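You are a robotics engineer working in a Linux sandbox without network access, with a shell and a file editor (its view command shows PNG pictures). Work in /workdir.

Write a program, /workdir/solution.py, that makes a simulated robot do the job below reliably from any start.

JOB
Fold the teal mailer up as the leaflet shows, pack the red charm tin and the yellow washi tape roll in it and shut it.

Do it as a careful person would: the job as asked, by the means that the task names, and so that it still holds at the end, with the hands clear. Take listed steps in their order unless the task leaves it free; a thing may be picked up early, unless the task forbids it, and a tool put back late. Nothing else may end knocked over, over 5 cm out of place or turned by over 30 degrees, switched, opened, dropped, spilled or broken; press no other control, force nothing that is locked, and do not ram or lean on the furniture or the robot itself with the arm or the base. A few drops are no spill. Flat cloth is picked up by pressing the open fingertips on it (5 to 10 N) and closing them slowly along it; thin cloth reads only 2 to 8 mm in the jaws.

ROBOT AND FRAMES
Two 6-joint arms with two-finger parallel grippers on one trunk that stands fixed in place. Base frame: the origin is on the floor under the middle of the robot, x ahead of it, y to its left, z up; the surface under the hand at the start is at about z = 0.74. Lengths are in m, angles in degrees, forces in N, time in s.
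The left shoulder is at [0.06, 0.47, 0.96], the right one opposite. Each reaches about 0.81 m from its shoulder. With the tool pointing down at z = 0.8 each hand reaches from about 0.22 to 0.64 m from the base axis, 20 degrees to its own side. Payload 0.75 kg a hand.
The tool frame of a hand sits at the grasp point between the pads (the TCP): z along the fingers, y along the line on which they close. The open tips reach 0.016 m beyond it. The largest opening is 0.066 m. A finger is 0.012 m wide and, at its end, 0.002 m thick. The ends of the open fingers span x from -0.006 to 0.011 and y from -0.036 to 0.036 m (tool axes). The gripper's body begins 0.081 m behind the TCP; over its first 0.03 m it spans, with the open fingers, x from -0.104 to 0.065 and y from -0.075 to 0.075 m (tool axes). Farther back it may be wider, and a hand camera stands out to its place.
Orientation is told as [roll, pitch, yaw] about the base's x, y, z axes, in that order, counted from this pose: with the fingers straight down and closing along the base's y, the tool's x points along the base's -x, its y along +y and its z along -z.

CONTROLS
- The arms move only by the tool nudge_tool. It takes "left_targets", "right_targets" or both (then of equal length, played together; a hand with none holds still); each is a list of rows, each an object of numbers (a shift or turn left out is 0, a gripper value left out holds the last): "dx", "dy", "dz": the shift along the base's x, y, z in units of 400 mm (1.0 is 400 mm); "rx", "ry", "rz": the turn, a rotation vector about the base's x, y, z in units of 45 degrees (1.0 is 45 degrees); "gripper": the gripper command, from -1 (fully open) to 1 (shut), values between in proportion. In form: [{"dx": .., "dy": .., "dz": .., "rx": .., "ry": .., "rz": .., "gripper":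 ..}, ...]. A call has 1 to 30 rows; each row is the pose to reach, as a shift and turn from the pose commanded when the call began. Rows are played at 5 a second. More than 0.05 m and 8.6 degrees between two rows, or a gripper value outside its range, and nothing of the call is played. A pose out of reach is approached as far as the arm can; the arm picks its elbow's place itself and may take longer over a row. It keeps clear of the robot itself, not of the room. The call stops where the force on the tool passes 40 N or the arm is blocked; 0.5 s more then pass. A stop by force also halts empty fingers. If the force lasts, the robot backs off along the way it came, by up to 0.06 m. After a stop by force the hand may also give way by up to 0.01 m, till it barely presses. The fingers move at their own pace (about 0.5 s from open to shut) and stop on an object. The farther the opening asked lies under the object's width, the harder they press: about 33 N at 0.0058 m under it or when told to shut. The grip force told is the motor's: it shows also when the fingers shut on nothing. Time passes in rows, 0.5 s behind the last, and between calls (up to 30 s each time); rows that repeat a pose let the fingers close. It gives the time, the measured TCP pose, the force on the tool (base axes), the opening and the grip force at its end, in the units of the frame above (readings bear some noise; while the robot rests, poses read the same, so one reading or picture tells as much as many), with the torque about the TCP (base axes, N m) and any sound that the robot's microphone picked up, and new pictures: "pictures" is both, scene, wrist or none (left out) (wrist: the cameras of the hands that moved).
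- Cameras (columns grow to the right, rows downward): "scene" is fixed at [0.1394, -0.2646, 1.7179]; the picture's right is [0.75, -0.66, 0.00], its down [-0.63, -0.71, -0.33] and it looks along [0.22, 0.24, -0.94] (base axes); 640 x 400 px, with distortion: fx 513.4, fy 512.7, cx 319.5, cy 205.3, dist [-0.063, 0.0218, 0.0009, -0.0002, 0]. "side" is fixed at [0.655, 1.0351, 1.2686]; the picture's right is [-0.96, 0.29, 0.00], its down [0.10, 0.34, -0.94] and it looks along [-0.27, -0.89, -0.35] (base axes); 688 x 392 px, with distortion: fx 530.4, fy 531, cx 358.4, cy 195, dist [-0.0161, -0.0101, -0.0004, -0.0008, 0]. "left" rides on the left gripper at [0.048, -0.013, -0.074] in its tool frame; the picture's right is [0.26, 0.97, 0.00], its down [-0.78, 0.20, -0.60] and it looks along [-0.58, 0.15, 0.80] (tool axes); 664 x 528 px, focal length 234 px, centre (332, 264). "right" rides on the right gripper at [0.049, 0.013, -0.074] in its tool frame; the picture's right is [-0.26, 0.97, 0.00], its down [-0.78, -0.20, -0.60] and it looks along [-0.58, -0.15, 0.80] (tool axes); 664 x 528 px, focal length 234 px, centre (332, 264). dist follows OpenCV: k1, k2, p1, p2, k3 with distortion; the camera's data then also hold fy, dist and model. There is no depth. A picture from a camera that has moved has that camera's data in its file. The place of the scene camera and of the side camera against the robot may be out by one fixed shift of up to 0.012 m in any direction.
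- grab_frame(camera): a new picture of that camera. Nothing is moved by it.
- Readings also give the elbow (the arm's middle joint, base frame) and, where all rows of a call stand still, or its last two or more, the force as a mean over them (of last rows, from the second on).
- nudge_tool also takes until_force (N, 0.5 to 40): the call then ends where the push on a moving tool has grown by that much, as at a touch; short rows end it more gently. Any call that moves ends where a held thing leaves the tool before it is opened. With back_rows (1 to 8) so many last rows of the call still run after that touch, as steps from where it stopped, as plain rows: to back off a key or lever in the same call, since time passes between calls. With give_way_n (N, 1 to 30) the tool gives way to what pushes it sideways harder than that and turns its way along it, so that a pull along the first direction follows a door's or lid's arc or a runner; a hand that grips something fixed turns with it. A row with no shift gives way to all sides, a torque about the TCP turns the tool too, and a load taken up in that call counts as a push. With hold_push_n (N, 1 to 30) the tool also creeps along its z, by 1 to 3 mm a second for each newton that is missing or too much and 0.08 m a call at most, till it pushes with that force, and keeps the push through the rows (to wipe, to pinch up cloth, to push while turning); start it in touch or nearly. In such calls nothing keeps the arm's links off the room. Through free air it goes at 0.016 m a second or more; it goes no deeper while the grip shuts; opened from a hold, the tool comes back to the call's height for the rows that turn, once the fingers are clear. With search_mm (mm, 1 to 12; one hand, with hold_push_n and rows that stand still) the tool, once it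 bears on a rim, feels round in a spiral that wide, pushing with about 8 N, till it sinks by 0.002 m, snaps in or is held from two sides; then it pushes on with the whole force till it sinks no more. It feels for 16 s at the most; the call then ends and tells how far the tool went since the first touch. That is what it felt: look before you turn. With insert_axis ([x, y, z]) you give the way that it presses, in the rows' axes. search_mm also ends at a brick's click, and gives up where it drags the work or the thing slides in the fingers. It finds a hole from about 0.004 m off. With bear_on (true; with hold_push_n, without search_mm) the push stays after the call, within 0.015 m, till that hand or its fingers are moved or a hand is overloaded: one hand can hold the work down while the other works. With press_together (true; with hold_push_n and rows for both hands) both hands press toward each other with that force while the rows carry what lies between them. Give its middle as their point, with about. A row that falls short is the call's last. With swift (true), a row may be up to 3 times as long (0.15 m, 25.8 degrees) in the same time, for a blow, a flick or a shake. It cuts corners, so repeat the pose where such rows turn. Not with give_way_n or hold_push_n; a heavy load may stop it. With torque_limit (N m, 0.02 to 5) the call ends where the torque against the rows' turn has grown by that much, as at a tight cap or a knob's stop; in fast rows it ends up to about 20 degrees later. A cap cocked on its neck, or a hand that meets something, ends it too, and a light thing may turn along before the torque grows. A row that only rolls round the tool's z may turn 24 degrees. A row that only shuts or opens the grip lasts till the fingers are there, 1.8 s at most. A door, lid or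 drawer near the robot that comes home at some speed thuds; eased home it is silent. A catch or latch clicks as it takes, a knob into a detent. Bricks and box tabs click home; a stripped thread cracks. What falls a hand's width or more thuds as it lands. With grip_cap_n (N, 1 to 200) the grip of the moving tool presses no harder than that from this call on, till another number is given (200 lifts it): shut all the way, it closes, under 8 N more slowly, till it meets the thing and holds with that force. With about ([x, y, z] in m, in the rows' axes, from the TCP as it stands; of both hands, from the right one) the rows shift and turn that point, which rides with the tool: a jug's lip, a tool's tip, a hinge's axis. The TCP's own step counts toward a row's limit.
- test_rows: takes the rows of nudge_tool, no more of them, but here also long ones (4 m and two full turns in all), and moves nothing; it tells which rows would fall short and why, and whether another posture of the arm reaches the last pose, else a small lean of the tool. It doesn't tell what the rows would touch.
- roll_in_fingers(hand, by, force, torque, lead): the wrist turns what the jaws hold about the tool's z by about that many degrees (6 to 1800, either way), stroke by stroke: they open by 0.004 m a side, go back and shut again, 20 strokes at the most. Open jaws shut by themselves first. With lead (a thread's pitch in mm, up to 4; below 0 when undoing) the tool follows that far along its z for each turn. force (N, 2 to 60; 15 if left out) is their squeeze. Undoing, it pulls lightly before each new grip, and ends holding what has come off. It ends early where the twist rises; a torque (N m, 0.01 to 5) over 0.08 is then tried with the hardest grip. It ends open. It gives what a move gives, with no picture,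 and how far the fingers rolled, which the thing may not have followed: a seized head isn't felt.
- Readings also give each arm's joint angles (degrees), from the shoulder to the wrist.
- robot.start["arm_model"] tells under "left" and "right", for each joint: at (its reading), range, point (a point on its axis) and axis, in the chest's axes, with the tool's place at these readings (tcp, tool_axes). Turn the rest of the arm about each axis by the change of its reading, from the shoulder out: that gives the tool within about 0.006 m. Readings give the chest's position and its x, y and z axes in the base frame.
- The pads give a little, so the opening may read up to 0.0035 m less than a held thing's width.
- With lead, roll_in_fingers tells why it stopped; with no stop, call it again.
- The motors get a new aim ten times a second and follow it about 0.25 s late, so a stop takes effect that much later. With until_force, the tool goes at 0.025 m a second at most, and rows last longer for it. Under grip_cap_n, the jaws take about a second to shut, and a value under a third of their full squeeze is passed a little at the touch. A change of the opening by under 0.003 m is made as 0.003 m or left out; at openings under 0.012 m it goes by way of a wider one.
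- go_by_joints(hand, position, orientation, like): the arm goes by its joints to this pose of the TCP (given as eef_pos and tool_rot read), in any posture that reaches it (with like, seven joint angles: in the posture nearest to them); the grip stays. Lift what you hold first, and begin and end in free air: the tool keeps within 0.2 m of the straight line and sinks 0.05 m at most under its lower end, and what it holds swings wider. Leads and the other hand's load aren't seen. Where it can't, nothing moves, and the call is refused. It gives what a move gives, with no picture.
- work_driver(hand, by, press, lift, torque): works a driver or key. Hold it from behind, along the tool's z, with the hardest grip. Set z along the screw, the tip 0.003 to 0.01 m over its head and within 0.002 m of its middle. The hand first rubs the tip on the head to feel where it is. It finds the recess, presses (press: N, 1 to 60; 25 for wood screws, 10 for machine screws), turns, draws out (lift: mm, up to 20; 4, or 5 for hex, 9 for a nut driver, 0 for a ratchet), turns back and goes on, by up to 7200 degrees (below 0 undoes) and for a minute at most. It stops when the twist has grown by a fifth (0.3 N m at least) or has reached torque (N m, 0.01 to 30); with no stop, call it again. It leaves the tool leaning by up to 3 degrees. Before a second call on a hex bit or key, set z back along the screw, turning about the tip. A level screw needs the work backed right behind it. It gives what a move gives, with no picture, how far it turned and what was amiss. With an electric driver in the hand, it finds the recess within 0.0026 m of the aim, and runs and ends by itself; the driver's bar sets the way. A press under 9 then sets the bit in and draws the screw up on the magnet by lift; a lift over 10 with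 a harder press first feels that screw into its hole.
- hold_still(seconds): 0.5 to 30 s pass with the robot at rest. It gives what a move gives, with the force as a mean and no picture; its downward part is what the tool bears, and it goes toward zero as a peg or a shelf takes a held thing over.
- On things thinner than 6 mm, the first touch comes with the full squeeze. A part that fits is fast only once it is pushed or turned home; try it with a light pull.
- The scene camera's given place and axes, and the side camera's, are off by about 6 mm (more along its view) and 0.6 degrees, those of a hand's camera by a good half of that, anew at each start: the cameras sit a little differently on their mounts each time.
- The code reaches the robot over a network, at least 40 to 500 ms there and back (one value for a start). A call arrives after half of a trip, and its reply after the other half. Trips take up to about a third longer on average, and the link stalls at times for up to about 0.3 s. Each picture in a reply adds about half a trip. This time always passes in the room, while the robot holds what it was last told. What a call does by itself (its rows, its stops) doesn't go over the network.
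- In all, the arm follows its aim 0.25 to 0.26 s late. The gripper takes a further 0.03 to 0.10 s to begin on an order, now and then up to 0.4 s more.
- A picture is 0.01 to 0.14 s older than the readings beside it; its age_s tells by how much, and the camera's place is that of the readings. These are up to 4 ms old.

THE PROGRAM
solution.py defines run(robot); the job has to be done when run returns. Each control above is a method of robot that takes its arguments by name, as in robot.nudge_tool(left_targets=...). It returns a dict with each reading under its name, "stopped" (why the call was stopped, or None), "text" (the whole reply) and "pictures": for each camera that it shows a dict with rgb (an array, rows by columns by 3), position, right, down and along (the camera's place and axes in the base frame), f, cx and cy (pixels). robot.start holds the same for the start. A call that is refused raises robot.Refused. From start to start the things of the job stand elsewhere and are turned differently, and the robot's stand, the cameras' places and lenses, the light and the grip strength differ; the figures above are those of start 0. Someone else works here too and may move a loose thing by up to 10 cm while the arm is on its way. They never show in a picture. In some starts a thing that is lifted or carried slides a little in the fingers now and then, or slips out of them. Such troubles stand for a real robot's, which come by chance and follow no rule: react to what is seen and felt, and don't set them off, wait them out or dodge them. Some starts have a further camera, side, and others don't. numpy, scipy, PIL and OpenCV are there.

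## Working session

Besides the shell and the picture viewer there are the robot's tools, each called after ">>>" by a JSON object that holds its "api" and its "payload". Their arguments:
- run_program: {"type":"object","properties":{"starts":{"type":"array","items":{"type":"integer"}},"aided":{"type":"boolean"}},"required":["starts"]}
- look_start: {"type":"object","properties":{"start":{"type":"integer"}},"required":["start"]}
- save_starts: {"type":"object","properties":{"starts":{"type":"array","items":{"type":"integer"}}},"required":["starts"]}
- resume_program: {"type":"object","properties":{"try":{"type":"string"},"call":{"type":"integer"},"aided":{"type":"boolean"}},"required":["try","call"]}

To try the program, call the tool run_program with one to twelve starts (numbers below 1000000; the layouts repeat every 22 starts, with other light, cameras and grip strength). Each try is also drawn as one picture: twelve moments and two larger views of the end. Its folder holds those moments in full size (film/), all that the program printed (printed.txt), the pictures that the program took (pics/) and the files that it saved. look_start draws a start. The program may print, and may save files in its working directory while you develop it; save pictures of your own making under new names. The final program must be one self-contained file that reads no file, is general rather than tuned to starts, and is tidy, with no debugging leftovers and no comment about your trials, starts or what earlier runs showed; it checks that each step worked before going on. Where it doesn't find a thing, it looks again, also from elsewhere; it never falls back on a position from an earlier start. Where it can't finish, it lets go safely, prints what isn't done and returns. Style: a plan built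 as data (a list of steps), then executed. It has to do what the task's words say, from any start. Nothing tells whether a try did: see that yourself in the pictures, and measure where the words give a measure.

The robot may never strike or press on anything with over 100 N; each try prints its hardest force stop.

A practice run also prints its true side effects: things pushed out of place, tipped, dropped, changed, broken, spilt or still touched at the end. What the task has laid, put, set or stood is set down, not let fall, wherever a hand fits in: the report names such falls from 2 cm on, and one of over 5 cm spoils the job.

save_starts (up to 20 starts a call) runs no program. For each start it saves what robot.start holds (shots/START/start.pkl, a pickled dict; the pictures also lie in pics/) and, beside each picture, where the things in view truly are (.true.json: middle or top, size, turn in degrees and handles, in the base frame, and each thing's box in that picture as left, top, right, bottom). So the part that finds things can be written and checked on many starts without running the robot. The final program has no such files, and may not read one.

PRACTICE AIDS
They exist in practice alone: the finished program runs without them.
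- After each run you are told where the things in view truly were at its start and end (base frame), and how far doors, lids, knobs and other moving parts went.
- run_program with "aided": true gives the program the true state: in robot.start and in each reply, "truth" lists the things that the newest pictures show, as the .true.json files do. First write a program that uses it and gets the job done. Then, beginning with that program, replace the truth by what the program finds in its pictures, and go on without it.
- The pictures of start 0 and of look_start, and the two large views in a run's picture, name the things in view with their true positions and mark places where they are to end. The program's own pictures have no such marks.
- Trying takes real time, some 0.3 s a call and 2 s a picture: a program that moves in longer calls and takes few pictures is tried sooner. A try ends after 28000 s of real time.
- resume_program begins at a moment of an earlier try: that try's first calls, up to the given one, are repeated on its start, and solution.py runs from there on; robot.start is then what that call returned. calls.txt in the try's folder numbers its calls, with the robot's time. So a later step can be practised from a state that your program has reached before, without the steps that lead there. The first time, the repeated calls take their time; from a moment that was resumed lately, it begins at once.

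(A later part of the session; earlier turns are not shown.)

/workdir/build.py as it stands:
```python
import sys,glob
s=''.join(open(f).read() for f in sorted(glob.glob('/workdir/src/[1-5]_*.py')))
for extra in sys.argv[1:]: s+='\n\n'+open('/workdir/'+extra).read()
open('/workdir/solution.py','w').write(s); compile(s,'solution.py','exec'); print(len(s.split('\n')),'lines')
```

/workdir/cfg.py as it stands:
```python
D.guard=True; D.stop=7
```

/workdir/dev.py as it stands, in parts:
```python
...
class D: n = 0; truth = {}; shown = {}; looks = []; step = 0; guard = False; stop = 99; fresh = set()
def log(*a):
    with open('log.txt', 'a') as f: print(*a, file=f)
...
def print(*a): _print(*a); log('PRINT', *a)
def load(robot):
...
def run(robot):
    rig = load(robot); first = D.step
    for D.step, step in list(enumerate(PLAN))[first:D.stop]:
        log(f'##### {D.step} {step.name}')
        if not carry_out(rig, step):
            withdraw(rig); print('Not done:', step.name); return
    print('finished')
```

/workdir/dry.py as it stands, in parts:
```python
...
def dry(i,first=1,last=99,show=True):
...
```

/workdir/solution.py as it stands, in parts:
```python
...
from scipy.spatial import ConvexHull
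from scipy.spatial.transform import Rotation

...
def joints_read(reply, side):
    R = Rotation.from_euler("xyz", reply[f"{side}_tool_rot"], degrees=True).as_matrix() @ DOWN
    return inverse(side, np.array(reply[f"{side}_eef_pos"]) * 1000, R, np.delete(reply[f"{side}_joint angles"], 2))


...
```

>>> {"api": "run_program", "payload": {"starts": [19,0,7,13], "aided": true}}

```text
start 19: the program crashed; ended at 0 s after 0 calls; force stops 0; side effects: none; picture: runs/053_start19/film.png
truly, at the start (base frame, m): teal mailer middle [0.351, 0.036, 0.741], turned -95.0 degrees; red charm tin middle [0.399, -0.3, 0.749], turned -104.0 degrees; teal mailer inside top [0.355, 0.035, 0.743], turned -95.0 degrees; yellow washi tape roll middle [0.412, 0.369, 0.748], turned -105.0 degrees; teal mailer left wall top middle [0.363, 0.186, 0.741], turned to 0.0 degrees (shut 90.0, open 0.0); teal mailer left inner wall middle [0.366, 0.218, 0.741], turned to 0.0 degrees (shut 90.0, open 0.0); teal mailer left outer wall middle [0.361, 0.153, 0.741], turned to -0.0 degrees (shut 90.0, open 0.0); teal mailer left back ear middle [0.444, 0.138, 0.741], turned to 0.0 degrees (shut 90.0, open 0.0); teal mailer left front ear middle [0.275, 0.152, 0.741], turned to -0.0 degrees (shut 90.0, open 0.0); teal mailer left lid wing middle [0.53, 0.12, 0.741], turned to 0.0 degrees (shut 90.0, open 0.0); teal mailer back wall middle [0.437, 0.029, 0.741], turned to -0.0 degrees (shut 90.0, open 0.0); teal mailer front wall middle [0.265, 0.043, 0.741], turned to 0.0 degrees (shut 90.0, open 0.0); teal mailer right wall top middle [0.338, -0.115, 0.741], turned to 0.0 degrees (shut 90.0, open 0.0); teal mailer right inner wall middle [0.336, -0.147, 0.741], turned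 to 0.0 degrees (shut 90.0, open 0.0); teal mailer right outer wall middle [0.341, -0.082, 0.741], turned to -0.0 degrees (shut 90.0, open 0.0); teal mailer right front ear middle [0.257, -0.067, 0.741], turned to -0.0 degrees (shut 90.0, open 0.0)
truly, at the end (base frame, m): teal mailer middle [0.351, 0.036, 0.741], turned -95.0 degrees; red charm tin middle [0.399, -0.3, 0.749], turned -104.0 degrees; teal mailer inside top [0.355, 0.035, 0.743], turned -95.0 degrees; yellow washi tape roll middle [0.412, 0.369, 0.748], turned -105.0 degrees; teal mailer left wall top middle [0.363, 0.186, 0.741], turned to 0.0 degrees (shut 90.0, open 0.0); teal mailer left inner wall middle [0.366, 0.218, 0.741], turned to 0.0 degrees (shut 90.0, open 0.0); teal mailer left outer wall middle [0.361, 0.153, 0.741], turned to -0.0 degrees (shut 90.0, open 0.0); teal mailer left back ear middle [0.444, 0.138, 0.741], turned to 0.0 degrees (shut 90.0, open 0.0); teal mailer left front ear middle [0.275, 0.152, 0.741], turned to -0.0 degrees (shut 90.0, open 0.0); teal mailer left lid wing middle [0.53, 0.12, 0.741], turned to 0.0 degrees (shut 90.0, open 0.0); teal mailer back wall middle [0.437, 0.029, 0.741], turned to -0.0 degrees (shut 90.0, open 0.0); teal mailer front wall middle [0.265, 0.043, 0.741], turned to 0.0 degrees (shut 90.0, open 0.0); teal mailer right wall top middle [0.338, -0.115, 0.741], turned to 0.0 degrees (shut 90.0, open 0.0); teal mailer right inner wall middle [0.336, -0.147, 0.741], turned to 0.0 degrees (shut 90.0, open 0.0); teal mailer right outer wall middle [0.341, -0.082, 0.741], turned to -0.0 degrees (shut 90.0, open 0.0); teal mailer right front ear middle [0.257, -0.067, 0.741], turned to -0.0 degrees (shut 90.0, open 0.0)
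truly, parts that move: teal mailer left wall top turns from 90 (shut) to 0 (open) degrees: 0 at the start, 0 to 0 on the way, 0 at the end; teal mailer left inner wall turns from 90 (shut) to 0 (open) degrees: 0 at the start, 0 to 0 on the way, 0 at the end; teal mailer left outer wall turns from 90 (shut) to 0 (open) degrees: -0 at the start, -0 to -0 on the way, -0 at the end; teal mailer left back ear turns from 90 (shut) to 0 (open) degrees: 0 at the start, 0 to 0 on the way, 0 at the end; teal mailer left front ear turns from 90 (shut) to 0 (open) degrees: -0 at the start, -0 to -0 on the way, -0 at the end; teal mailer left lid wing turns from 90 (shut) to 0 (open) degrees: 0 at the start, 0 to 0 on the way, 0 at the end; teal mailer back wall turns from 90 (shut) to 0 (open) degrees: -0 at the start, -0 to -0 on the way, -0 at the end; teal mailer front wall turns from 90 (shut) to 0 (open) degrees: 0 at the start, 0 to 0 on the way, 0 at the end
Traceback (most recent call last):
  File "solution.py", line 1464, in run
    log(f'##### {D.step} {step.name}')
    ~~~^^^^^^^^^^^^^^^^^^^^^^^^^^^^^^^
  File "solution.py", line 1391, in log
    with open('log.txt', 'a') as f: print(*a, file=f)
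                                    ~~~~~^^^^^^^^^^^^
TypeError: print() got an unexpected keyword argument 'file'

start 0: the program crashed; ended at 0 s after 0 calls; force stops 0; side effects: none; picture: runs/053_start0/film.png
truly, at the start (base frame, m): teal mailer middle [0.265, -0.062, 0.741], turned -81.0 degrees; red charm tin middle [0.362, -0.361, 0.749], turned -57.0 degrees; teal mailer inside top [0.269, -0.061, 0.743], turned -81.0 degrees; yellow washi tape roll middle [0.327, 0.247, 0.748], turned -96.0 degrees; teal mailer left back ear middle [0.332, 0.059, 0.741], turned to 0.0 degrees (shut 90.0, open 0.0); teal mailer left lid wing middle [0.42, 0.061, 0.741], turned to 0.0 degrees (shut 90.0, open 0.0); teal mailer left wall top middle [0.243, 0.087, 0.741], turned to 0.0 degrees (shut 90.0, open 0.0); teal mailer left inner wall middle [0.238, 0.119, 0.741], turned to 0.0 degrees (shut 90.0, open 0.0); teal mailer left outer wall middle [0.247, 0.055, 0.741], turned to -0.0 degrees (shut 90.0, open 0.0); teal mailer right back ear middle [0.365, -0.158, 0.741], turned to 0.0 degrees (shut 90.0, open 0.0); teal mailer right wall top middle [0.287, -0.211, 0.741], turned to 0.0 degrees (shut 90.0, open 0.0); teal mailer right inner wall middle [0.292, -0.243, 0.741], turned to 0.0 degrees (shut 90.0, open 0.0); teal mailer right outer wall middle [0.282, -0.179, 0.741], turned to -0.0 degrees (shut 90.0, open 0.0); teal mailer back wall middle [0.35, -0.049, 0.741], turned to -0.0 degrees (shut 90.0, open 0.0); teal mailer right lid wing middle [0.449, -0.134, 0.741], turned to 0.0 degrees (shut 90.0, open 0.0); teal mailer lid middle [0.433, -0.037, 0.741], turned to -0.0 degrees (shut 90.0, open 0.0)
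truly, at the end (base frame, m): teal mailer middle [0.265, -0.062, 0.741], turned -81.0 degrees; red charm tin middle [0.362, -0.361, 0.749], turned -57.0 degrees; teal mailer inside top [0.269, -0.061, 0.743], turned -81.0 degrees; yellow washi tape roll middle [0.327, 0.247, 0.748], turned -96.0 degrees; teal mailer left back ear middle [0.332, 0.059, 0.741], turned to 0.0 degrees (shut 90.0, open 0.0); teal mailer left lid wing middle [0.42, 0.061, 0.741], turned to 0.0 degrees (shut 90.0, open 0.0); teal mailer left wall top middle [0.243, 0.087, 0.741], turned to 0.0 degrees (shut 90.0, open 0.0); teal mailer left inner wall middle [0.238, 0.119, 0.741], turned to 0.0 degrees (shut 90.0, open 0.0); teal mailer left outer wall middle [0.247, 0.055, 0.741], turned to -0.0 degrees (shut 90.0, open 0.0); teal mailer right back ear middle [0.365, -0.158, 0.741], turned to 0.0 degrees (shut 90.0, open 0.0); teal mailer right wall top middle [0.287, -0.211, 0.741], turned to 0.0 degrees (shut 90.0, open 0.0); teal mailer right inner wall middle [0.292, -0.243, 0.741], turned to 0.0 degrees (shut 90.0, open 0.0); teal mailer right outer wall middle [0.282, -0.179, 0.741], turned to -0.0 degrees (shut 90.0, open 0.0); teal mailer back wall middle [0.35, -0.049, 0.741], turned to -0.0 degrees (shut 90.0, open 0.0); teal mailer right lid wing middle [0.449, -0.134, 0.741], turned to 0.0 degrees (shut 90.0, open 0.0); teal mailer lid middle [0.433, -0.037, 0.741], turned to -0.0 degrees (shut 90.0, open 0.0)
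truly, parts that move: teal mailer left back ear turns from 90 (shut) to 0 (open) degrees: 0 at the start, 0 to 0 on the way, 0 at the end; teal mailer left lid wing turns from 90 (shut) to 0 (open) degrees: 0 at the start, 0 to 0 on the way, 0 at the end; teal mailer left wall top turns from 90 (shut) to 0 (open) degrees: 0 at the start, 0 to 0 on the way, 0 at the end; teal mailer left inner wall turns from 90 (shut) to 0 (open) degrees: 0 at the start, 0 to 0 on the way, 0 at the end; teal mailer left outer wall turns from 90 (shut) to 0 (open) degrees: -0 at the start, -0 to -0 on the way, -0 at the end; teal mailer right back ear turns from 90 (shut) to 0 (open) degrees: 0 at the start, 0 to 0 on the way, 0 at the end; teal mailer right wall top turns from 90 (shut) to 0 (open) degrees: 0 at the start, 0 to 0 on the way, 0 at the end; teal mailer right inner wall turns from 90 (shut) to 0 (open) degrees: 0 at the start, 0 to 0 on the way, 0 at the end
Traceback (most recent call last):
  File "solution.py", line 1464, in run
    log(f'##### {D.step} {step.name}')
    ~~~^^^^^^^^^^^^^^^^^^^^^^^^^^^^^^^
  File "solution.py", line 1391, in log
    with open('log.txt', 'a') as f: print(*a, file=f)
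                                    ~~~~~^^^^^^^^^^^^
TypeError: print() got an unexpected keyword argument 'file'

start 7: the program crashed; ended at 0 s after 0 calls; force stops 0; side effects: none; picture: runs/053_start7/film.png
truly, at the start (base frame, m): teal mailer middle [0.342, 0.126, 0.741], turned -76.0 degrees; red charm tin middle [0.443, -0.246, 0.749], turned -110.0 degrees; teal mailer inside top [0.346, 0.127, 0.743], turned -76.0 degrees; yellow washi tape roll middle [0.406, 0.43, 0.748], turned -112.0 degrees; teal mailer left back ear middle [0.398, 0.252, 0.741], turned to 0.0 degrees (shut 90.0, open 0.0); teal mailer left inner wall middle [0.298, 0.303, 0.741], turned to 0.0 degrees (shut 90.0, open 0.0); teal mailer left wall top middle [0.306, 0.272, 0.741], turned to 0.0 degrees (shut 90.0, open 0.0); teal mailer left outer wall middle [0.314, 0.24, 0.741], turned to -0.0 degrees (shut 90.0, open 0.0); teal mailer left lid wing middle [0.485, 0.262, 0.741], turned to 0.0 degrees (shut 90.0, open 0.0); teal mailer left front ear middle [0.234, 0.212, 0.741], turned to -0.0 degrees (shut 90.0, open 0.0); teal mailer back wall middle [0.426, 0.146, 0.741], turned to -0.0 degrees (shut 90.0, open 0.0); teal mailer right front ear middle [0.286, -0.001, 0.741], turned to -0.0 degrees (shut 90.0, open 0.0); teal mailer lid middle [0.508, 0.166, 0.741], turned to -0.0 degrees (shut 90.0, open 0.0); teal mailer right wall top middle [0.378, -0.021, 0.741], turned to 0.0 degrees (shut 90.0, open 0.0); teal mailer right outer wall middle [0.371, 0.011, 0.741], turned to -0.0 degrees (shut 90.0, open 0.0); teal mailer right inner wall middle [0.386, -0.052, 0.741], turned to 0.0 degrees (shut 90.0, open 0.0)
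truly, at the end (base frame, m): teal mailer middle [0.342, 0.126, 0.741], turned -76.0 degrees; red charm tin middle [0.443, -0.246, 0.749], turned -110.0 degrees; teal mailer inside top [0.346, 0.127, 0.743], turned -76.0 degrees; yellow washi tape roll middle [0.406, 0.43, 0.748], turned -112.0 degrees; teal mailer left back ear middle [0.398, 0.252, 0.741], turned to 0.0 degrees (shut 90.0, open 0.0); teal mailer left inner wall middle [0.298, 0.303, 0.741], turned to 0.0 degrees (shut 90.0, open 0.0); teal mailer left wall top middle [0.306, 0.272, 0.741], turned to 0.0 degrees (shut 90.0, open 0.0); teal mailer left outer wall middle [0.314, 0.24, 0.741], turned to -0.0 degrees (shut 90.0, open 0.0); teal mailer left lid wing middle [0.485, 0.262, 0.741], turned to 0.0 degrees (shut 90.0, open 0.0); teal mailer left front ear middle [0.234, 0.212, 0.741], turned to -0.0 degrees (shut 90.0, open 0.0); teal mailer back wall middle [0.426, 0.146, 0.741], turned to -0.0 degrees (shut 90.0, open 0.0); teal mailer right front ear middle [0.286, -0.001, 0.741], turned to -0.0 degrees (shut 90.0, open 0.0); teal mailer lid middle [0.508, 0.166, 0.741], turned to -0.0 degrees (shut 90.0, open 0.0); teal mailer right wall top middle [0.378, -0.021, 0.741], turned to 0.0 degrees (shut 90.0, open 0.0); teal mailer right outer wall middle [0.371, 0.011, 0.741], turned to -0.0 degrees (shut 90.0, open 0.0); teal mailer right inner wall middle [0.386, -0.052, 0.741], turned to 0.0 degrees (shut 90.0, open 0.0)
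truly, parts that move: teal mailer left back ear turns from 90 (shut) to 0 (open) degrees: 0 at the start, 0 to 0 on the way, 0 at the end; teal mailer left inner wall turns from 90 (shut) to 0 (open) degrees: 0 at the start, 0 to 0 on the way, 0 at the end; teal mailer left wall top turns from 90 (shut) to 0 (open) degrees: 0 at the start, 0 to 0 on the way, 0 at the end; teal mailer left outer wall turns from 90 (shut) to 0 (open) degrees: -0 at the start, -0 to -0 on the way, -0 at the end; teal mailer left lid wing turns from 90 (shut) to 0 (open) degrees: 0 at the start, 0 to 0 on the way, 0 at the end; teal mailer left front ear turns from 90 (shut) to 0 (open) degrees: -0 at the start, -0 to -0 on the way, -0 at the end; teal mailer back wall turns from 90 (shut) to 0 (open) degrees: -0 at the start, -0 to -0 on the way, -0 at the end; teal mailer right front ear turns from 90 (shut) to 0 (open) degrees: -0 at the start, -0 to -0 on the way, -0 at the end
Traceback (most recent call last):
  File "solution.py", line 1464, in run
    log(f'##### {D.step} {step.name}')
    ~~~^^^^^^^^^^^^^^^^^^^^^^^^^^^^^^^
  File "solution.py", line 1391, in log
    with open('log.txt', 'a') as f: print(*a, file=f)
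                                    ~~~~~^^^^^^^^^^^^
TypeError: print() got an unexpected keyword argument 'file'

start 13: the program crashed; ended at 0 s after 0 calls; force stops 0; side effects: none; picture: runs/053_start13/film.png
truly, at the start (base frame, m): teal mailer middle [0.254, -0.015, 0.741], turned -82.0 degrees; red charm tin middle [0.33, -0.334, 0.749], turned -64.0 degrees; teal mailer inside top [0.258, -0.015, 0.743], turned -82.0 degrees; yellow washi tape roll middle [0.33, 0.298, 0.748], turned -88.0 degrees; teal mailer left back ear middle [0.322, 0.106, 0.741], turned to 0.0 degrees (shut 90.0, open 0.0); teal mailer left lid wing middle [0.409, 0.107, 0.741], turned to 0.0 degrees (shut 90.0, open 0.0); teal mailer left wall top middle [0.232, 0.134, 0.741], turned to 0.0 degrees (shut 90.0, open 0.0); teal mailer left outer wall middle [0.237, 0.102, 0.741], turned to -0.0 degrees (shut 90.0, open 0.0); teal mailer left inner wall middle [0.228, 0.166, 0.741], turned to 0.0 degrees (shut 90.0, open 0.0); teal mailer right wall top middle [0.276, -0.164, 0.741], turned to 0.0 degrees (shut 90.0, open 0.0); teal mailer right outer wall middle [0.271, -0.132, 0.741], turned to -0.0 degrees (shut 90.0, open 0.0); teal mailer right inner wall middle [0.28, -0.196, 0.741], turned to 0.0 degrees (shut 90.0, open 0.0); teal mailer right back ear middle [0.354, -0.112, 0.741], turned to 0.0 degrees (shut 90.0, open 0.0); teal mailer back wall middle [0.339, -0.003, 0.741], turned to -0.0 degrees (shut 90.0, open 0.0); teal mailer right front ear middle [0.186, -0.136, 0.741], turned to -0.0 degrees (shut 90.0, open 0.0); teal mailer lid middle [0.423, 0.009, 0.741], turned to -0.0 degrees (shut 90.0, open 0.0)
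truly, at the end (base frame, m): teal mailer middle [0.254, -0.015, 0.741], turned -82.0 degrees; red charm tin middle [0.33, -0.334, 0.749], turned -64.0 degrees; teal mailer inside top [0.258, -0.015, 0.743], turned -82.0 degrees; yellow washi tape roll middle [0.33, 0.298, 0.748], turned -88.0 degrees; teal mailer left back ear middle [0.322, 0.106, 0.741], turned to 0.0 degrees (shut 90.0, open 0.0); teal mailer left lid wing middle [0.409, 0.107, 0.741], turned to 0.0 degrees (shut 90.0, open 0.0); teal mailer left wall top middle [0.232, 0.134, 0.741], turned to 0.0 degrees (shut 90.0, open 0.0); teal mailer left outer wall middle [0.237, 0.102, 0.741], turned to -0.0 degrees (shut 90.0, open 0.0); teal mailer left inner wall middle [0.228, 0.166, 0.741], turned to 0.0 degrees (shut 90.0, open 0.0); teal mailer right wall top middle [0.276, -0.164, 0.741], turned to 0.0 degrees (shut 90.0, open 0.0); teal mailer right outer wall middle [0.271, -0.132, 0.741], turned to -0.0 degrees (shut 90.0, open 0.0); teal mailer right inner wall middle [0.28, -0.196, 0.741], turned to 0.0 degrees (shut 90.0, open 0.0); teal mailer right back ear middle [0.354, -0.112, 0.741], turned to 0.0 degrees (shut 90.0, open 0.0); teal mailer back wall middle [0.339, -0.003, 0.741], turned to -0.0 degrees (shut 90.0, open 0.0); teal mailer right front ear middle [0.186, -0.136, 0.741], turned to -0.0 degrees (shut 90.0, open 0.0); teal mailer lid middle [0.423, 0.009, 0.741], turned to -0.0 degrees (shut 90.0, open 0.0)
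truly, parts that move: teal mailer left back ear turns from 90 (shut) to 0 (open) degrees: 0 at the start, 0 to 0 on the way, 0 at the end; teal mailer left lid wing turns from 90 (shut) to 0 (open) degrees: 0 at the start, 0 to 0 on the way, 0 at the end; teal mailer left wall top turns from 90 (shut) to 0 (open) degrees: 0 at the start, 0 to 0 on the way, 0 at the end; teal mailer left outer wall turns from 90 (shut) to 0 (open) degrees: -0 at the start, -0 to -0 on the way, -0 at the end; teal mailer left inner wall turns from 90 (shut) to 0 (open) degrees: 0 at the start, 0 to 0 on the way, 0 at the end; teal mailer right wall top turns from 90 (shut) to 0 (open) degrees: 0 at the start, 0 to 0 on the way, 0 at the end; teal mailer right outer wall turns from 90 (shut) to 0 (open) degrees: -0 at the start, -0 to -0 on the way, -0 at the end; teal mailer right inner wall turns from 90 (shut) to 0 (open) degrees: 0 at the start, 0 to 0 on the way, 0 at the end
Traceback (most recent call last):
  File "solution.py", line 1464, in run
    log(f'##### {D.step} {step.name}')
    ~~~^^^^^^^^^^^^^^^^^^^^^^^^^^^^^^^
  File "solution.py", line 1391, in log
    with open('log.txt', 'a') as f: print(*a, file=f)
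                                    ~~~~~^^^^^^^^^^^^
TypeError: print() got an unexpected keyword argument 'file'
```

```bash
cd /workdir; sed -i "s/    with open('log.txt', 'a') as f: print(\*a, file=f)/    with open('log.txt', 'a') as f: f.write(' '.join(map(str, a)) + '\\\\n')/" dev.py; grep -n "log.txt" dev.py
cat > smoke.py <<'E'
import runpy,sys,os,pickle,json,glob,numpy as np
os.makedirs('/tmp/s_start19',exist_ok=True); os.chdir('/tmp/s_start19'); os.system('rm -f *')
g=runpy.run_path('/workdir/solution.py'); G=g['run'].__globals__
r=pickle.load(open('/workdir/shots/19/start.pkl','rb')); r['truth']=[x for f in glob.glob('/workdir/shots/19/pics/*.true.json') for x in json.load(open(f))['things']]
rigs=[]; init=G['Rig'].__init__
def i2(s,robot): init(s,robot); rigs.append(s)
G['Rig'].__init__=i2
class R:
    class Refused(Exception): pass
    start=r; w={'left':.066,'right':.066}
    def rep(s,q={}):
        o=dict(r,text='',stopped=None,pictures={})
        for h,H in rigs[0].hands.items():
            a=q.get(h,H.aim); p,A=G['forward'](h,a); o[h+'_eef_pos']=p/1000; o[h+'_tool_rot']=G['Rotation'].from_matrix(A@G['DOWN']).as_euler('xyz',degrees=True); o[h+'_joint angles']=np.insert(a,2,0)
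        return o
    def go_by_joints(s,hand,position,orientation,like): json.dumps([position,orientation,like]); return s.rep({hand:np.delete(like,2)})
    def nudge_tool(s,**k): json.dumps(k); return s.rep()
    def hold_still(s,seconds): return s.rep()
    def grab_frame(s,camera): return dict(r,text='',stopped=None)
G['TRIES']=int(sys.argv[1]) if len(sys.argv)>1 else 1
G['D'].stop=99; co=G['carry_out']; G['carry_out']=lambda rig,st: co(rig,st) or True
G['run'](R())
E
python3 build.py dev.py cfg.py; time OMP_NUM_THREADS=1 python3 smoke.py 2>&1 | tail -30; head -30 /tmp/s_start19/log.txt | cut -c1-170
```

```text
11:    with open('log.txt', 'a') as f: f.write(' '.join(map(str, a)) + '\n')
1471 lines
move the red charm tin out of the way: the red charm tin is not in the fingers
Traceback (most recent call last):
  File "/workdir/smoke.py", line 22, in <module>
    G['run'](R())
    ~~~~~~~~^^^^^
  File "/workdir/solution.py", line 1465, in run
    if not carry_out(rig, step):
           ~~~~~~~~~^^^^^^^^^^^
  File "/workdir/smoke.py", line 21, in <lambda>
    G['D'].stop=99; co=G['carry_out']; G['carry_out']=lambda rig,st: co(rig,st) or True
                                                                     ~~^^^^^^^^
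  File "/workdir/solution.py", line 1360, in carry_out
    bring(rig, step.station)
    ~~~~~^^^^^^^^^^^^^^^^^^^
  File "/workdir/solution.py", line 904, in bring
    drag(rig, station)
    ~~~~^^^^^^^^^^^^^^
  File "/workdir/solution.py", line 857, in drag
    spots = [(-30, 170), (0, 170), (35, 170)] + [(0, 120), (35, 120), (85, 115), (180, 108)] * (abs(world.angles["back"]) < 5)
                                                ~~~~~~~~~~~~~~~~~~~~~~~~~~~~~~~~~~~~~~~~~~~~~^~~~~~~~~~~~~~~~~~~~~~~~~~~~~~~~~
TypeError: can't multiply sequence by non-int of type 'numpy.bool'
##### 0 find the mailer
1 0s find_blank/jump left | 21,36,-5  |  
2 0s find_blank/jump right | 21,36,-5  |  
6 0s stand_off/jump left | -4,2,1  |  
7 0s stand_off/jump right | -4,2,1  |  
10 LOOK slr 355,33,-6 err [4.1, -2.6, -0.5] ag [0.8, 0.89, 0.83] 0.4s 
=== 10 surveyed
##### 1 calibrate the hands
11 0s calibrate/jump left | -4,3,1  |  
12 LOOK l 355,33,-6 err [4.0, -2.9, -0.5] ag [0.9] 0.1s 
13 0s calibrate/jump left | -4,3,1  |  
14 LOOK l 355,33,-6 err [3.9, -3.1, -0.5] ag [0.91] 0.1s 
15 0s calibrate/jump left | -4,3,1  |  
16 LOOK l 355,33,-6 err [3.9, -3.2, -0.6] ag [0.93] 0.1s wL=3(0)
17 0s calibrate/jump left | -4,3,1  |  
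18 LOOK l 355,33,-6 err [3.9, -3.2, -0.6] ag [0.92] 0.1s wL=3(0)
19 0s stand_off/jump left | -4,3,1  |  
20 0s calibrate/jump right | -4,3,1  |  
21 LOOK r 355,33,-6 err [4.2, -3.0, -0.5] ag [0.85] 0.2s wL=3(0)
22 0s calibrate/jump right | -4,3,1  |  
23 LOOK r 355,33,-6 err [4.4, -2.8, -0.5] ag [0.85] 0.2s wL=3(0)
24 0s calibrate/jump right | -4,3,1  |  
25 LOOK r 356,33,-6 err [4.5, -2.7, -0.5] ag [0.85] 0.2s wL=3(0)
26 0s calibrate/jump right | -5,3,1  |  
27 LOOK r 356,33,-6 err [4.6, -2.6, -0.5] ag [0.85] 0.2s wL=3(0)
28 0s stand_off/jump right | -5,3,1  |  
31 LOOK slr 356,33,-6 err [4.7, -2.6, -0.5] ag [0.8, 0.91, 0.85] 0.5s wL=4(0)
=== 31 surveyed
##### 2 move the red charm tin out of the way
31 SPOT red right 0.81 398,-304 err 0,-4
real	0m6.927s
user	0m6.722s
sys	0m0.120s
```

```bash
cd /workdir; python3 - <<'E'
s=open('src/4_steps.py').read()
s=s.replace('''    spots = [(-30, 170), (0, 170), (35, 170)] + [(0, 120), (35, 120), (85, 115), (180, 108)] * (abs(world.angles["back"]) < 5)
''','''    spots = [(-30, 170), (0, 170), (35, 170)]
    if abs(world.angles["back"]) < 8:
        spots += [(0, 120), (35, 120), (85, 115), (180, 108)]
''')
open('src/4_steps.py','w').write(s)
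E
sed -i "s/^G\['TRIES'\]/G['check_held']=lambda *a:None; b0=G['bring']\ndef b1(rig,st):\n    try: b0(rig,st)\n    except G['Failed']: pass\nG['bring']=b1\nG['TRIES']/" smoke.py
python3 build.py dev.py cfg.py; time OMP_NUM_THREADS=1 python3 smoke.py 2>&1 | tail -22 | cut -c1-200
```

```text
1473 lines
tip the back wall up: the right back ear would not come off the table
raise the front wall: the front would not come off the table
roll the left side wall in: the left inner would not come off the table
roll the right side wall in: the right inner would not come off the table
finished
real	1m27.817s
user	1m27.492s
sys	0m0.527s
```

```bash
cd /workdir
cat cfg.py; python3 build.py dev.py cfg.py
```

```text
D.guard=True; D.stop=7
1473 lines
```

>>> {"api": "run_program", "payload": {"starts": [19,0,7], "aided": true}}

```text
start 19: the program ran to its end; ended at 116 s after 96 calls; force stops 0; side effects: none; picture: runs/054_start19/film.png
truly, at the start (base frame, m): teal mailer middle [0.351, 0.036, 0.741], turned -95.0 degrees; red charm tin middle [0.399, -0.3, 0.749], turned -104.0 degrees; teal mailer inside top [0.355, 0.035, 0.743], turned -95.0 degrees; yellow washi tape roll middle [0.412, 0.369, 0.748], turned -105.0 degrees; teal mailer left wall top middle [0.363, 0.186, 0.741], turned to 0.0 degrees (shut 90.0, open 0.0); teal mailer left inner wall middle [0.366, 0.218, 0.741], turned to 0.0 degrees (shut 90.0, open 0.0); teal mailer left outer wall middle [0.361, 0.153, 0.741], turned to -0.0 degrees (shut 90.0, open 0.0); teal mailer left back ear middle [0.444, 0.138, 0.741], turned to 0.0 degrees (shut 90.0, open 0.0); teal mailer left front ear middle [0.275, 0.152, 0.741], turned to -0.0 degrees (shut 90.0, open 0.0); teal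 mailer left lid wing middle [0.53, 0.12, 0.741], turned to 0.0 degrees (shut 90.0, open 0.0); teal mailer back wall middle [0.437, 0.029, 0.741], turned to -0.0 degrees (shut 90.0, open 0.0); teal mailer front wall middle [0.265, 0.043, 0.741], turned to 0.0 degrees (shut 90.0, open 0.0); teal mailer right wall top middle [0.338, -0.115, 0.741], turned to 0.0 degrees (shut 90.0, open 0.0); teal mailer right inner wall middle [0.336, -0.147, 0.741], turned to 0.0 degrees (shut 90.0, open 0.0); teal mailer right outer wall middle [0.341, -0.082, 0.741], turned to -0.0 degrees (shut 90.0, open 0.0); teal mailer right front ear middle [0.257, -0.067, 0.741], turned to -0.0 degrees (shut 90.0, open 0.0)
truly, at the end (base frame, m): teal mailer middle [0.351, 0.036, 0.741], turned -95.0 degrees; red charm tin middle [0.399, -0.3, 0.749], turned -104.0 degrees; teal mailer inside top [0.355, 0.035, 0.743], turned -95.0 degrees; yellow washi tape roll middle [0.412, 0.369, 0.748], turned -105.0 degrees; teal mailer right inner wall middle [0.336, -0.147, 0.741], turned to 0.0 degrees (shut 90.0, open 0.0); teal mailer right wall top middle [0.338, -0.115, 0.741], turned to 0.0 degrees (shut 90.0, open 0.0); teal mailer right outer wall middle [0.341, -0.082, 0.741], turned to -0.0 degrees (shut 90.0, open 0.0); teal mailer left inner wall middle [0.366, 0.218, 0.741], turned to 0.0 degrees (shut 90.0, open 0.0); teal mailer left wall top middle [0.363, 0.186, 0.741], turned to 0.0 degrees (shut 90.0, open 0.0); teal mailer right front ear middle [0.257, -0.067, 0.741], turned to -0.0 degrees (shut 90.0, open 0.0); teal mailer right back ear middle [0.426, -0.081, 0.741], turned to 0.0 degrees (shut 90.0, open 0.0); teal mailer left outer wall middle [0.361, 0.153, 0.741],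 turned to -0.0 degrees (shut 90.0, open 0.0); teal mailer left front ear middle [0.275, 0.152, 0.741], turned to -0.0 degrees (shut 90.0, open 0.0); teal mailer left back ear middle [0.444, 0.138, 0.741], turned to 0.0 degrees (shut 90.0, open 0.0); teal mailer right lid wing middle [0.513, -0.077, 0.741], turned to 0.0 degrees (shut 90.0, open 0.0); teal mailer front wall middle [0.265, 0.043, 0.741], turned to 0.0 degrees (shut 90.0, open 0.0)
truly, parts that move: teal mailer left wall top turns from 90 (shut) to 0 (open) degrees: 0 at the start, 0 to 0 on the way, 0 at the end; teal mailer left inner wall turns from 90 (shut) to 0 (open) degrees: 0 at the start, 0 to 0 on the way, 0 at the end; teal mailer left outer wall turns from 90 (shut) to 0 (open) degrees: -0 at the start, -0 to -0 on the way, -0 at the end; teal mailer left back ear turns from 90 (shut) to 0 (open) degrees: 0 at the start, 0 to 0 on the way, 0 at the end; teal mailer left front ear turns from 90 (shut) to 0 (open) degrees: -0 at the start, -0 to -0 on the way, -0 at the end; teal mailer left lid wing turns from 90 (shut) to 0 (open) degrees: 0 at the start, 0 to 0 on the way, 0 at the end; teal mailer back wall turns from 90 (shut) to 0 (open) degrees: -0 at the start, -0 to -0 on the way, -0 at the end; teal mailer front wall turns from 90 (shut) to 0 (open) degrees: 0 at the start, 0 to 0 on the way, 0 at the end
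Not done: calibrate the hands

start 0: the program ran to its end; ended at 138 s after 96 calls; force stops 0; side effects: none; picture: runs/054_start0/film.png
truly, at the start (base frame, m): teal mailer middle [0.265, -0.062, 0.741], turned -81.0 degrees; red charm tin middle [0.362, -0.361, 0.749], turned -57.0 degrees; teal mailer inside top [0.269, -0.061, 0.743], turned -81.0 degrees; yellow washi tape roll middle [0.327, 0.247, 0.748], turned -96.0 degrees; teal mailer left back ear middle [0.332, 0.059, 0.741], turned to 0.0 degrees (shut 90.0, open 0.0); teal mailer left lid wing middle [0.42, 0.061, 0.741], turned to 0.0 degrees (shut 90.0, open 0.0); teal mailer left wall top middle [0.243, 0.087, 0.741], turned to 0.0 degrees (shut 90.0, open 0.0); teal mailer left inner wall middle [0.238, 0.119, 0.741], turned to 0.0 degrees (shut 90.0, open 0.0); teal mailer left outer wall middle [0.247, 0.055, 0.741], turned to -0.0 degrees (shut 90.0, open 0.0); teal mailer right back ear middle [0.365, -0.158, 0.741], turned to 0.0 degrees (shut 90.0, open 0.0); teal mailer right wall top middle [0.287, -0.211, 0.741], turned to 0.0 degrees (shut 90.0, open 0.0); teal mailer right inner wall middle [0.292, -0.243, 0.741], turned to 0.0 degrees (shut 90.0, open 0.0); teal mailer right outer wall middle [0.282, -0.179, 0.741], turned to -0.0 degrees (shut 90.0, open 0.0); teal mailer back wall middle [0.35, -0.049, 0.741], turned to -0.0 degrees (shut 90.0, open 0.0); teal mailer right lid wing middle [0.449, -0.134, 0.741], turned to 0.0 degrees (shut 90.0, open 0.0); teal mailer lid middle [0.433, -0.037, 0.741], turned to -0.0 degrees (shut 90.0, open 0.0)
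truly, at the end (base frame, m): teal mailer middle [0.265, -0.062, 0.741], turned -81.0 degrees; red charm tin middle [0.362, -0.361, 0.749], turned -57.0 degrees; teal mailer inside top [0.269, -0.061, 0.743], turned -81.0 degrees; yellow washi tape roll middle [0.327, 0.247, 0.748], turned -96.0 degrees; teal mailer left inner wall middle [0.238, 0.119, 0.741], turned to 0.0 degrees (shut 90.0, open 0.0); teal mailer left wall top middle [0.243, 0.087, 0.741], turned to 0.0 degrees (shut 90.0, open 0.0); teal mailer right inner wall middle [0.292, -0.243, 0.741], turned to 0.0 degrees (shut 90.0, open 0.0); teal mailer left back ear middle [0.332, 0.059, 0.741], turned to 0.0 degrees (shut 90.0, open 0.0); teal mailer right wall top middle [0.287, -0.211, 0.741], turned to 0.0 degrees (shut 90.0, open 0.0); teal mailer left outer wall middle [0.247, 0.055, 0.741], turned to -0.0 degrees (shut 90.0, open 0.0); teal mailer right outer wall middle [0.282, -0.179, 0.741], turned to -0.0 degrees (shut 90.0, open 0.0); teal mailer left lid wing middle [0.42, 0.061, 0.741], turned to 0.0 degrees (shut 90.0, open 0.0); teal mailer right back ear middle [0.365, -0.158, 0.741], turned to 0.0 degrees (shut 90.0, open 0.0); teal mailer right front ear middle [0.197, -0.183, 0.741], turned to -0.0 degrees (shut 90.0, open 0.0); teal mailer left front ear middle [0.165, 0.034, 0.741], turned to -0.0 degrees (shut 90.0, open 0.0); teal mailer right lid wing middle [0.449, -0.134, 0.741], turned to 0.0 degrees (shut 90.0, open 0.0)
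truly, parts that move: teal mailer left back ear turns from 90 (shut) to 0 (open) degrees: 0 at the start, 0 to 0 on the way, 0 at the end; teal mailer left lid wing turns from 90 (shut) to 0 (open) degrees: 0 at the start, 0 to 0 on the way, 0 at the end; teal mailer left wall top turns from 90 (shut) to 0 (open) degrees: 0 at the start, 0 to 0 on the way, 0 at the end; teal mailer left inner wall turns from 90 (shut) to 0 (open) degrees: 0 at the start, 0 to 0 on the way, 0 at the end; teal mailer left outer wall turns from 90 (shut) to 0 (open) degrees: -0 at the start, -0 to -0 on the way, -0 at the end; teal mailer right back ear turns from 90 (shut) to 0 (open) degrees: 0 at the start, 0 to 0 on the way, 0 at the end; teal mailer right wall top turns from 90 (shut) to 0 (open) degrees: 0 at the start, 0 to 0 on the way, 0 at the end; teal mailer right inner wall turns from 90 (shut) to 0 (open) degrees: 0 at the start, 0 to 0 on the way, 0 at the end
Not done: calibrate the hands

start 7: the program ran to its end; ended at 152 s after 96 calls; force stops 0; side effects: none; picture: runs/054_start7/film.png
truly, at the start (base frame, m): teal mailer middle [0.342, 0.126, 0.741], turned -76.0 degrees; red charm tin middle [0.443, -0.246, 0.749], turned -110.0 degrees; teal mailer inside top [0.346, 0.127, 0.743], turned -76.0 degrees; yellow washi tape roll middle [0.406, 0.43, 0.748], turned -112.0 degrees; teal mailer left back ear middle [0.398, 0.252, 0.741], turned to 0.0 degrees (shut 90.0, open 0.0); teal mailer left inner wall middle [0.298, 0.303, 0.741], turned to 0.0 degrees (shut 90.0, open 0.0); teal mailer left wall top middle [0.306, 0.272, 0.741], turned to 0.0 degrees (shut 90.0, open 0.0); teal mailer left outer wall middle [0.314, 0.24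, 0.741], turned to -0.0 degrees (shut 90.0, open 0.0); teal mailer left lid wing middle [0.485, 0.262, 0.741], turned to 0.0 degrees (shut 90.0, open 0.0); teal mailer left front ear middle [0.234, 0.212, 0.741], turned to -0.0 degrees (shut 90.0, open 0.0); teal mailer back wall middle [0.426, 0.146, 0.741], turned to -0.0 degrees (shut 90.0, open 0.0); teal mailer right front ear middle [0.286, -0.001, 0.741], turned to -0.0 degrees (shut 90.0, open 0.0); teal mailer lid middle [0.508, 0.166, 0.741], turned to -0.0 degrees (shut 90.0, open 0.0); teal mailer right wall top middle [0.378, -0.021, 0.741], turned to 0.0 degrees (shut 90.0, open 0.0); teal mailer right outer wall middle [0.371, 0.011, 0.741], turned to -0.0 degrees (shut 90.0, open 0.0); teal mailer right inner wall middle [0.386, -0.052, 0.741], turned to 0.0 degrees (shut 90.0, open 0.0)
truly, at the end (base frame, m): teal mailer middle [0.342, 0.126, 0.741], turned -76.0 degrees; red charm tin middle [0.443, -0.246, 0.749], turned -110.0 degrees; teal mailer inside top [0.346, 0.127, 0.743], turned -76.0 degrees; yellow washi tape roll middle [0.406, 0.43, 0.748], turned -112.0 degrees; teal mailer left inner wall middle [0.298, 0.303, 0.741], turned to 0.0 degrees (shut 90.0, open 0.0); teal mailer left wall top middle [0.306, 0.272, 0.741], turned to 0.0 degrees (shut 90.0, open 0.0); teal mailer left outer wall middle [0.314, 0.24, 0.741], turned to -0.0 degrees (shut 90.0, open 0.0); teal mailer right inner wall middle [0.386, -0.052, 0.741], turned to 0.0 degrees (shut 90.0, open 0.0); teal mailer left back ear middle [0.398, 0.252, 0.741], turned to 0.0 degrees (shut 90.0, open 0.0); teal mailer left front ear middle [0.234, 0.212, 0.741], turned to -0.0 degrees (shut 90.0, open 0.0); teal mailer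 right wall top middle [0.378, -0.021, 0.741], turned to 0.0 degrees (shut 90.0, open 0.0); teal mailer right front ear middle [0.286, -0.001, 0.741], turned to -0.0 degrees (shut 90.0, open 0.0); teal mailer right outer wall middle [0.371, 0.011, 0.741], turned to -0.0 degrees (shut 90.0, open 0.0); teal mailer left lid wing middle [0.485, 0.262, 0.741], turned to 0.0 degrees (shut 90.0, open 0.0); teal mailer back wall middle [0.426, 0.146, 0.741], turned to -0.0 degrees (shut 90.0, open 0.0); teal mailer front wall middle [0.259, 0.105, 0.741], turned to 0.0 degrees (shut 90.0, open 0.0)
truly, parts that move: teal mailer left back ear turns from 90 (shut) to 0 (open) degrees: 0 at the start, 0 to 0 on the way, 0 at the end; teal mailer left inner wall turns from 90 (shut) to 0 (open) degrees: 0 at the start, 0 to 0 on the way, 0 at the end; teal mailer left wall top turns from 90 (shut) to 0 (open) degrees: 0 at the start, 0 to 0 on the way, 0 at the end; teal mailer left outer wall turns from 90 (shut) to 0 (open) degrees: -0 at the start, -0 to -0 on the way, -0 at the end; teal mailer left lid wing turns from 90 (shut) to 0 (open) degrees: 0 at the start, 0 to 0 on the way, 0 at the end; teal mailer left front ear turns from 90 (shut) to 0 (open) degrees: -0 at the start, -0 to -0 on the way, -0 at the end; teal mailer back wall turns from 90 (shut) to 0 (open) degrees: -0 at the start, -0 to -0 on the way, -0 at the end; teal mailer right front ear turns from 90 (shut) to 0 (open) degrees: -0 at the start, -0 to -0 on the way, -0 at the end
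Not done: calibrate the hands
```

```bash
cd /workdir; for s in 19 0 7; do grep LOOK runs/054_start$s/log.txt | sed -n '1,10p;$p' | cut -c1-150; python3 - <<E
import pickle,numpy as np
np.set_printoptions(precision=2,suppress=True,linewidth=200)
L=pickle.load(open('runs/054_start$s/looks.pkl','rb'))
for k in (0,9,-1): print('sd',np.sqrt(np.diag(L[k]['after']['cov']))[[*range(12),30,31,32]])
print(L[9]['after']['state'][:30])
E
done
```

```text
10 LOOK slr 350,37,-5 err [-1.1, 0.5, 0.3] ag [0.81, 0.86, 0.68] 0.8s 
12 LOOK l 349,36,-5 err [-1.9, -0.5, 0.5] ag [0.94] 0.2s 
14 LOOK l 349,36,-4 err [-2.3, -0.4, 0.5] ag [0.85] 0.2s 
16 LOOK l 349,35,-4 err [-2.1, -1.0, 0.5] ag [0.87] 0.2s 
18 LOOK l 349,35,-4 err [-2.3, -1.2, 0.5] ag [0.9] 0.2s 
21 LOOK r 350,35,-4 err [-1.4, -0.6, 0.6] ag [0.79] 0.2s 
23 LOOK r 349,35,-4 err [-1.6, -0.7, 0.6] ag [0.85] 0.2s 
25 LOOK r 350,36,-4 err [-1.2, -0.4, 0.6] ag [0.85] 0.2s 
27 LOOK r 350,36,-4 err [-1.4, -0.3, 0.6] ag [0.8] 0.2s 
31 LOOK slr 349,36,-4 err [-1.6, -0.1, 0.6] ag [0.83, 0.87, 0.7] 0.6s 
94 LOOK slr 349,36,-4 err [-2.1, 0.2, 0.7] ag [0.81, 0.86, 0.71] 0.5s iL=4(0)
sd [0.49 0.51 0.55 0.43 0.54 0.68 2.51 2.79 2.09 0.38 0.34 0.39 3.47 3.24 0.39]
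sd [0.21 0.27 0.33 0.16 0.15 0.46 0.59 0.74 1.17 0.15 0.16 0.38 1.99 1.5  0.24]
sd [0.14 0.17 0.21 0.09 0.08 0.42 0.35 0.5  0.72 0.09 0.1  0.38 1.33 1.06 0.18]
[-0.74 -0.21 -0.07  1.05  1.45  1.64  1.86  2.63  0.79  0.09 -0.27 -0.17  0.25 -0.27  0.39 -0.27 -0.87 -0.7   2.53  0.38 -1.99  0.02 -0.28 -0.04 -2.7  -0.72 14.63 -0.31  0.01  0.99]
10 LOOK slr 262,-59,9 err [-3.4, 2.9, -0.3] ag [0.81, 0.66, 0.84] 0.7s 
12 LOOK l 262,-60,9 err [-3.4, 2.2, -0.2] ag [0.88] 0.2s 
14 LOOK l 261,-59,9 err [-3.8, 3.1, -0.3] ag [0.93] 0.2s 
16 LOOK l 262,-60,9 err [-3.1, 1.9, -0.2] ag [0.76] 0.2s 
18 LOOK l 262,-60,9 err [-2.8, 2.0, -0.3] ag [0.85] 0.3s 
21 LOOK r 264,-59,9 err [-0.5, 3.0, -0.1] ag [0.83] 0.2s tR=-3(0) iR=-4(0)
23 LOOK r 264,-60,9 err [-1.4, 2.3, -0.1] ag [0.72] 0.2s eRB=-4(0) oR=-3(-0)
25 LOOK r 264,-59,9 err [-1.2, 3.1, -0.1] ag [0.63] 0.2s eRB=-3(0)
27 LOOK r 264,-59,9 err [-1.2, 3.2, -0.1] ag [0.79] 0.2s eRB=-3(0)
31 LOOK slr 264,-59,9 err [-1.4, 3.0, -0.1] ag [0.82, 0.77, 0.84] 0.5s F=3(0)
94 LOOK slr 265,-59,9 err [-0.4, 2.6, -0.2] ag [0.82, 0.75, 0.84] 0.5s F=3(0)
sd [0.51 0.54 0.57 0.44 0.58 0.7  2.58 2.81 2.29 0.39 0.35 0.39 3.58 3.13 0.39]
sd [0.22 0.32 0.38 0.19 0.18 0.49 0.66 0.82 1.37 0.19 0.18 0.38 2.1  1.54 0.26]
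sd [0.15 0.21 0.25 0.11 0.11 0.43 0.4  0.54 0.87 0.12 0.12 0.38 1.48 1.11 0.19]
[ 0.51  0.1  -0.27 -3.3   2.29  1.36 -3.45  0.57  3.77 -0.02 -0.07 -0.09 -0.12  0.3   0.11  0.81 -0.78 -0.29 -4.48 -2.8   3.51  0.32 -0.56  0.01  0.95 -1.63  1.92  0.08 -0.07  0.29]
10 LOOK slr 349,130,13 err [7.4, 3.6, -0.7] ag [0.86, 0.66, 0.74] 0.7s 
12 LOOK l 350,127,14 err [8.3, 1.2, -0.5] ag [0.81] 0.2s 
14 LOOK l 350,127,14 err [8.0, 1.3, -0.4] ag [0.75] 0.2s 
16 LOOK l 351,127,14 err [8.7, 0.8, -0.5] ag [0.85] 0.2s 
18 LOOK l 351,127,13 err [8.9, 1.0, -0.5] ag [0.84] 0.2s 
21 LOOK r 350,127,13 err [8.3, 0.6, -0.6] ag [0.8] 0.2s 
23 LOOK r 350,126,13 err [8.0, 0.3, -0.6] ag [0.81] 0.2s oR=-4(-0) iR=4(0)
25 LOOK r 350,126,13 err [8.1, 0.2, -0.6] ag [0.75] 0.2s oR=-3(-0)
27 LOOK r 350,126,13 err [8.3, 0.1, -0.6] ag [0.69] 0.2s eLF=-3(-0) oL=-4(-0) oR=-3(-0) iR=4(0)
31 LOOK slr 350,126,13 err [8.2, 0.0, -0.8] ag [0.85, 0.87, 0.75] 0.6s 
94 LOOK slr 351,125,13 err [8.5, -1.1, -0.8] ag [0.85, 0.88, 0.73] 0.6s tR=-4(0) iR=6(0)
sd [0.48 0.5  0.51 0.43 0.5  0.67 2.45 2.78 1.97 0.38 0.34 0.39 3.48 3.26 0.39]
sd [0.24 0.28 0.31 0.17 0.15 0.48 0.61 0.86 1.12 0.17 0.18 0.38 2.03 1.6  0.26]
sd [0.16 0.18 0.2  0.1  0.09 0.43 0.38 0.58 0.73 0.11 0.12 0.38 1.41 1.17 0.19]
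[ 2.07  0.25 -0.28 -4.84 -2.89  1.75  0.5   0.28  4.14 -0.34 -0.16 -0.13 -0.53  0.31 -0.74  0.75  0.03 -2.92 -1.11 -1.5   1.77 -0.03 -0.45 -0.19 -4.   -5.29 18.97  0.39  0.25 -0.66]
```

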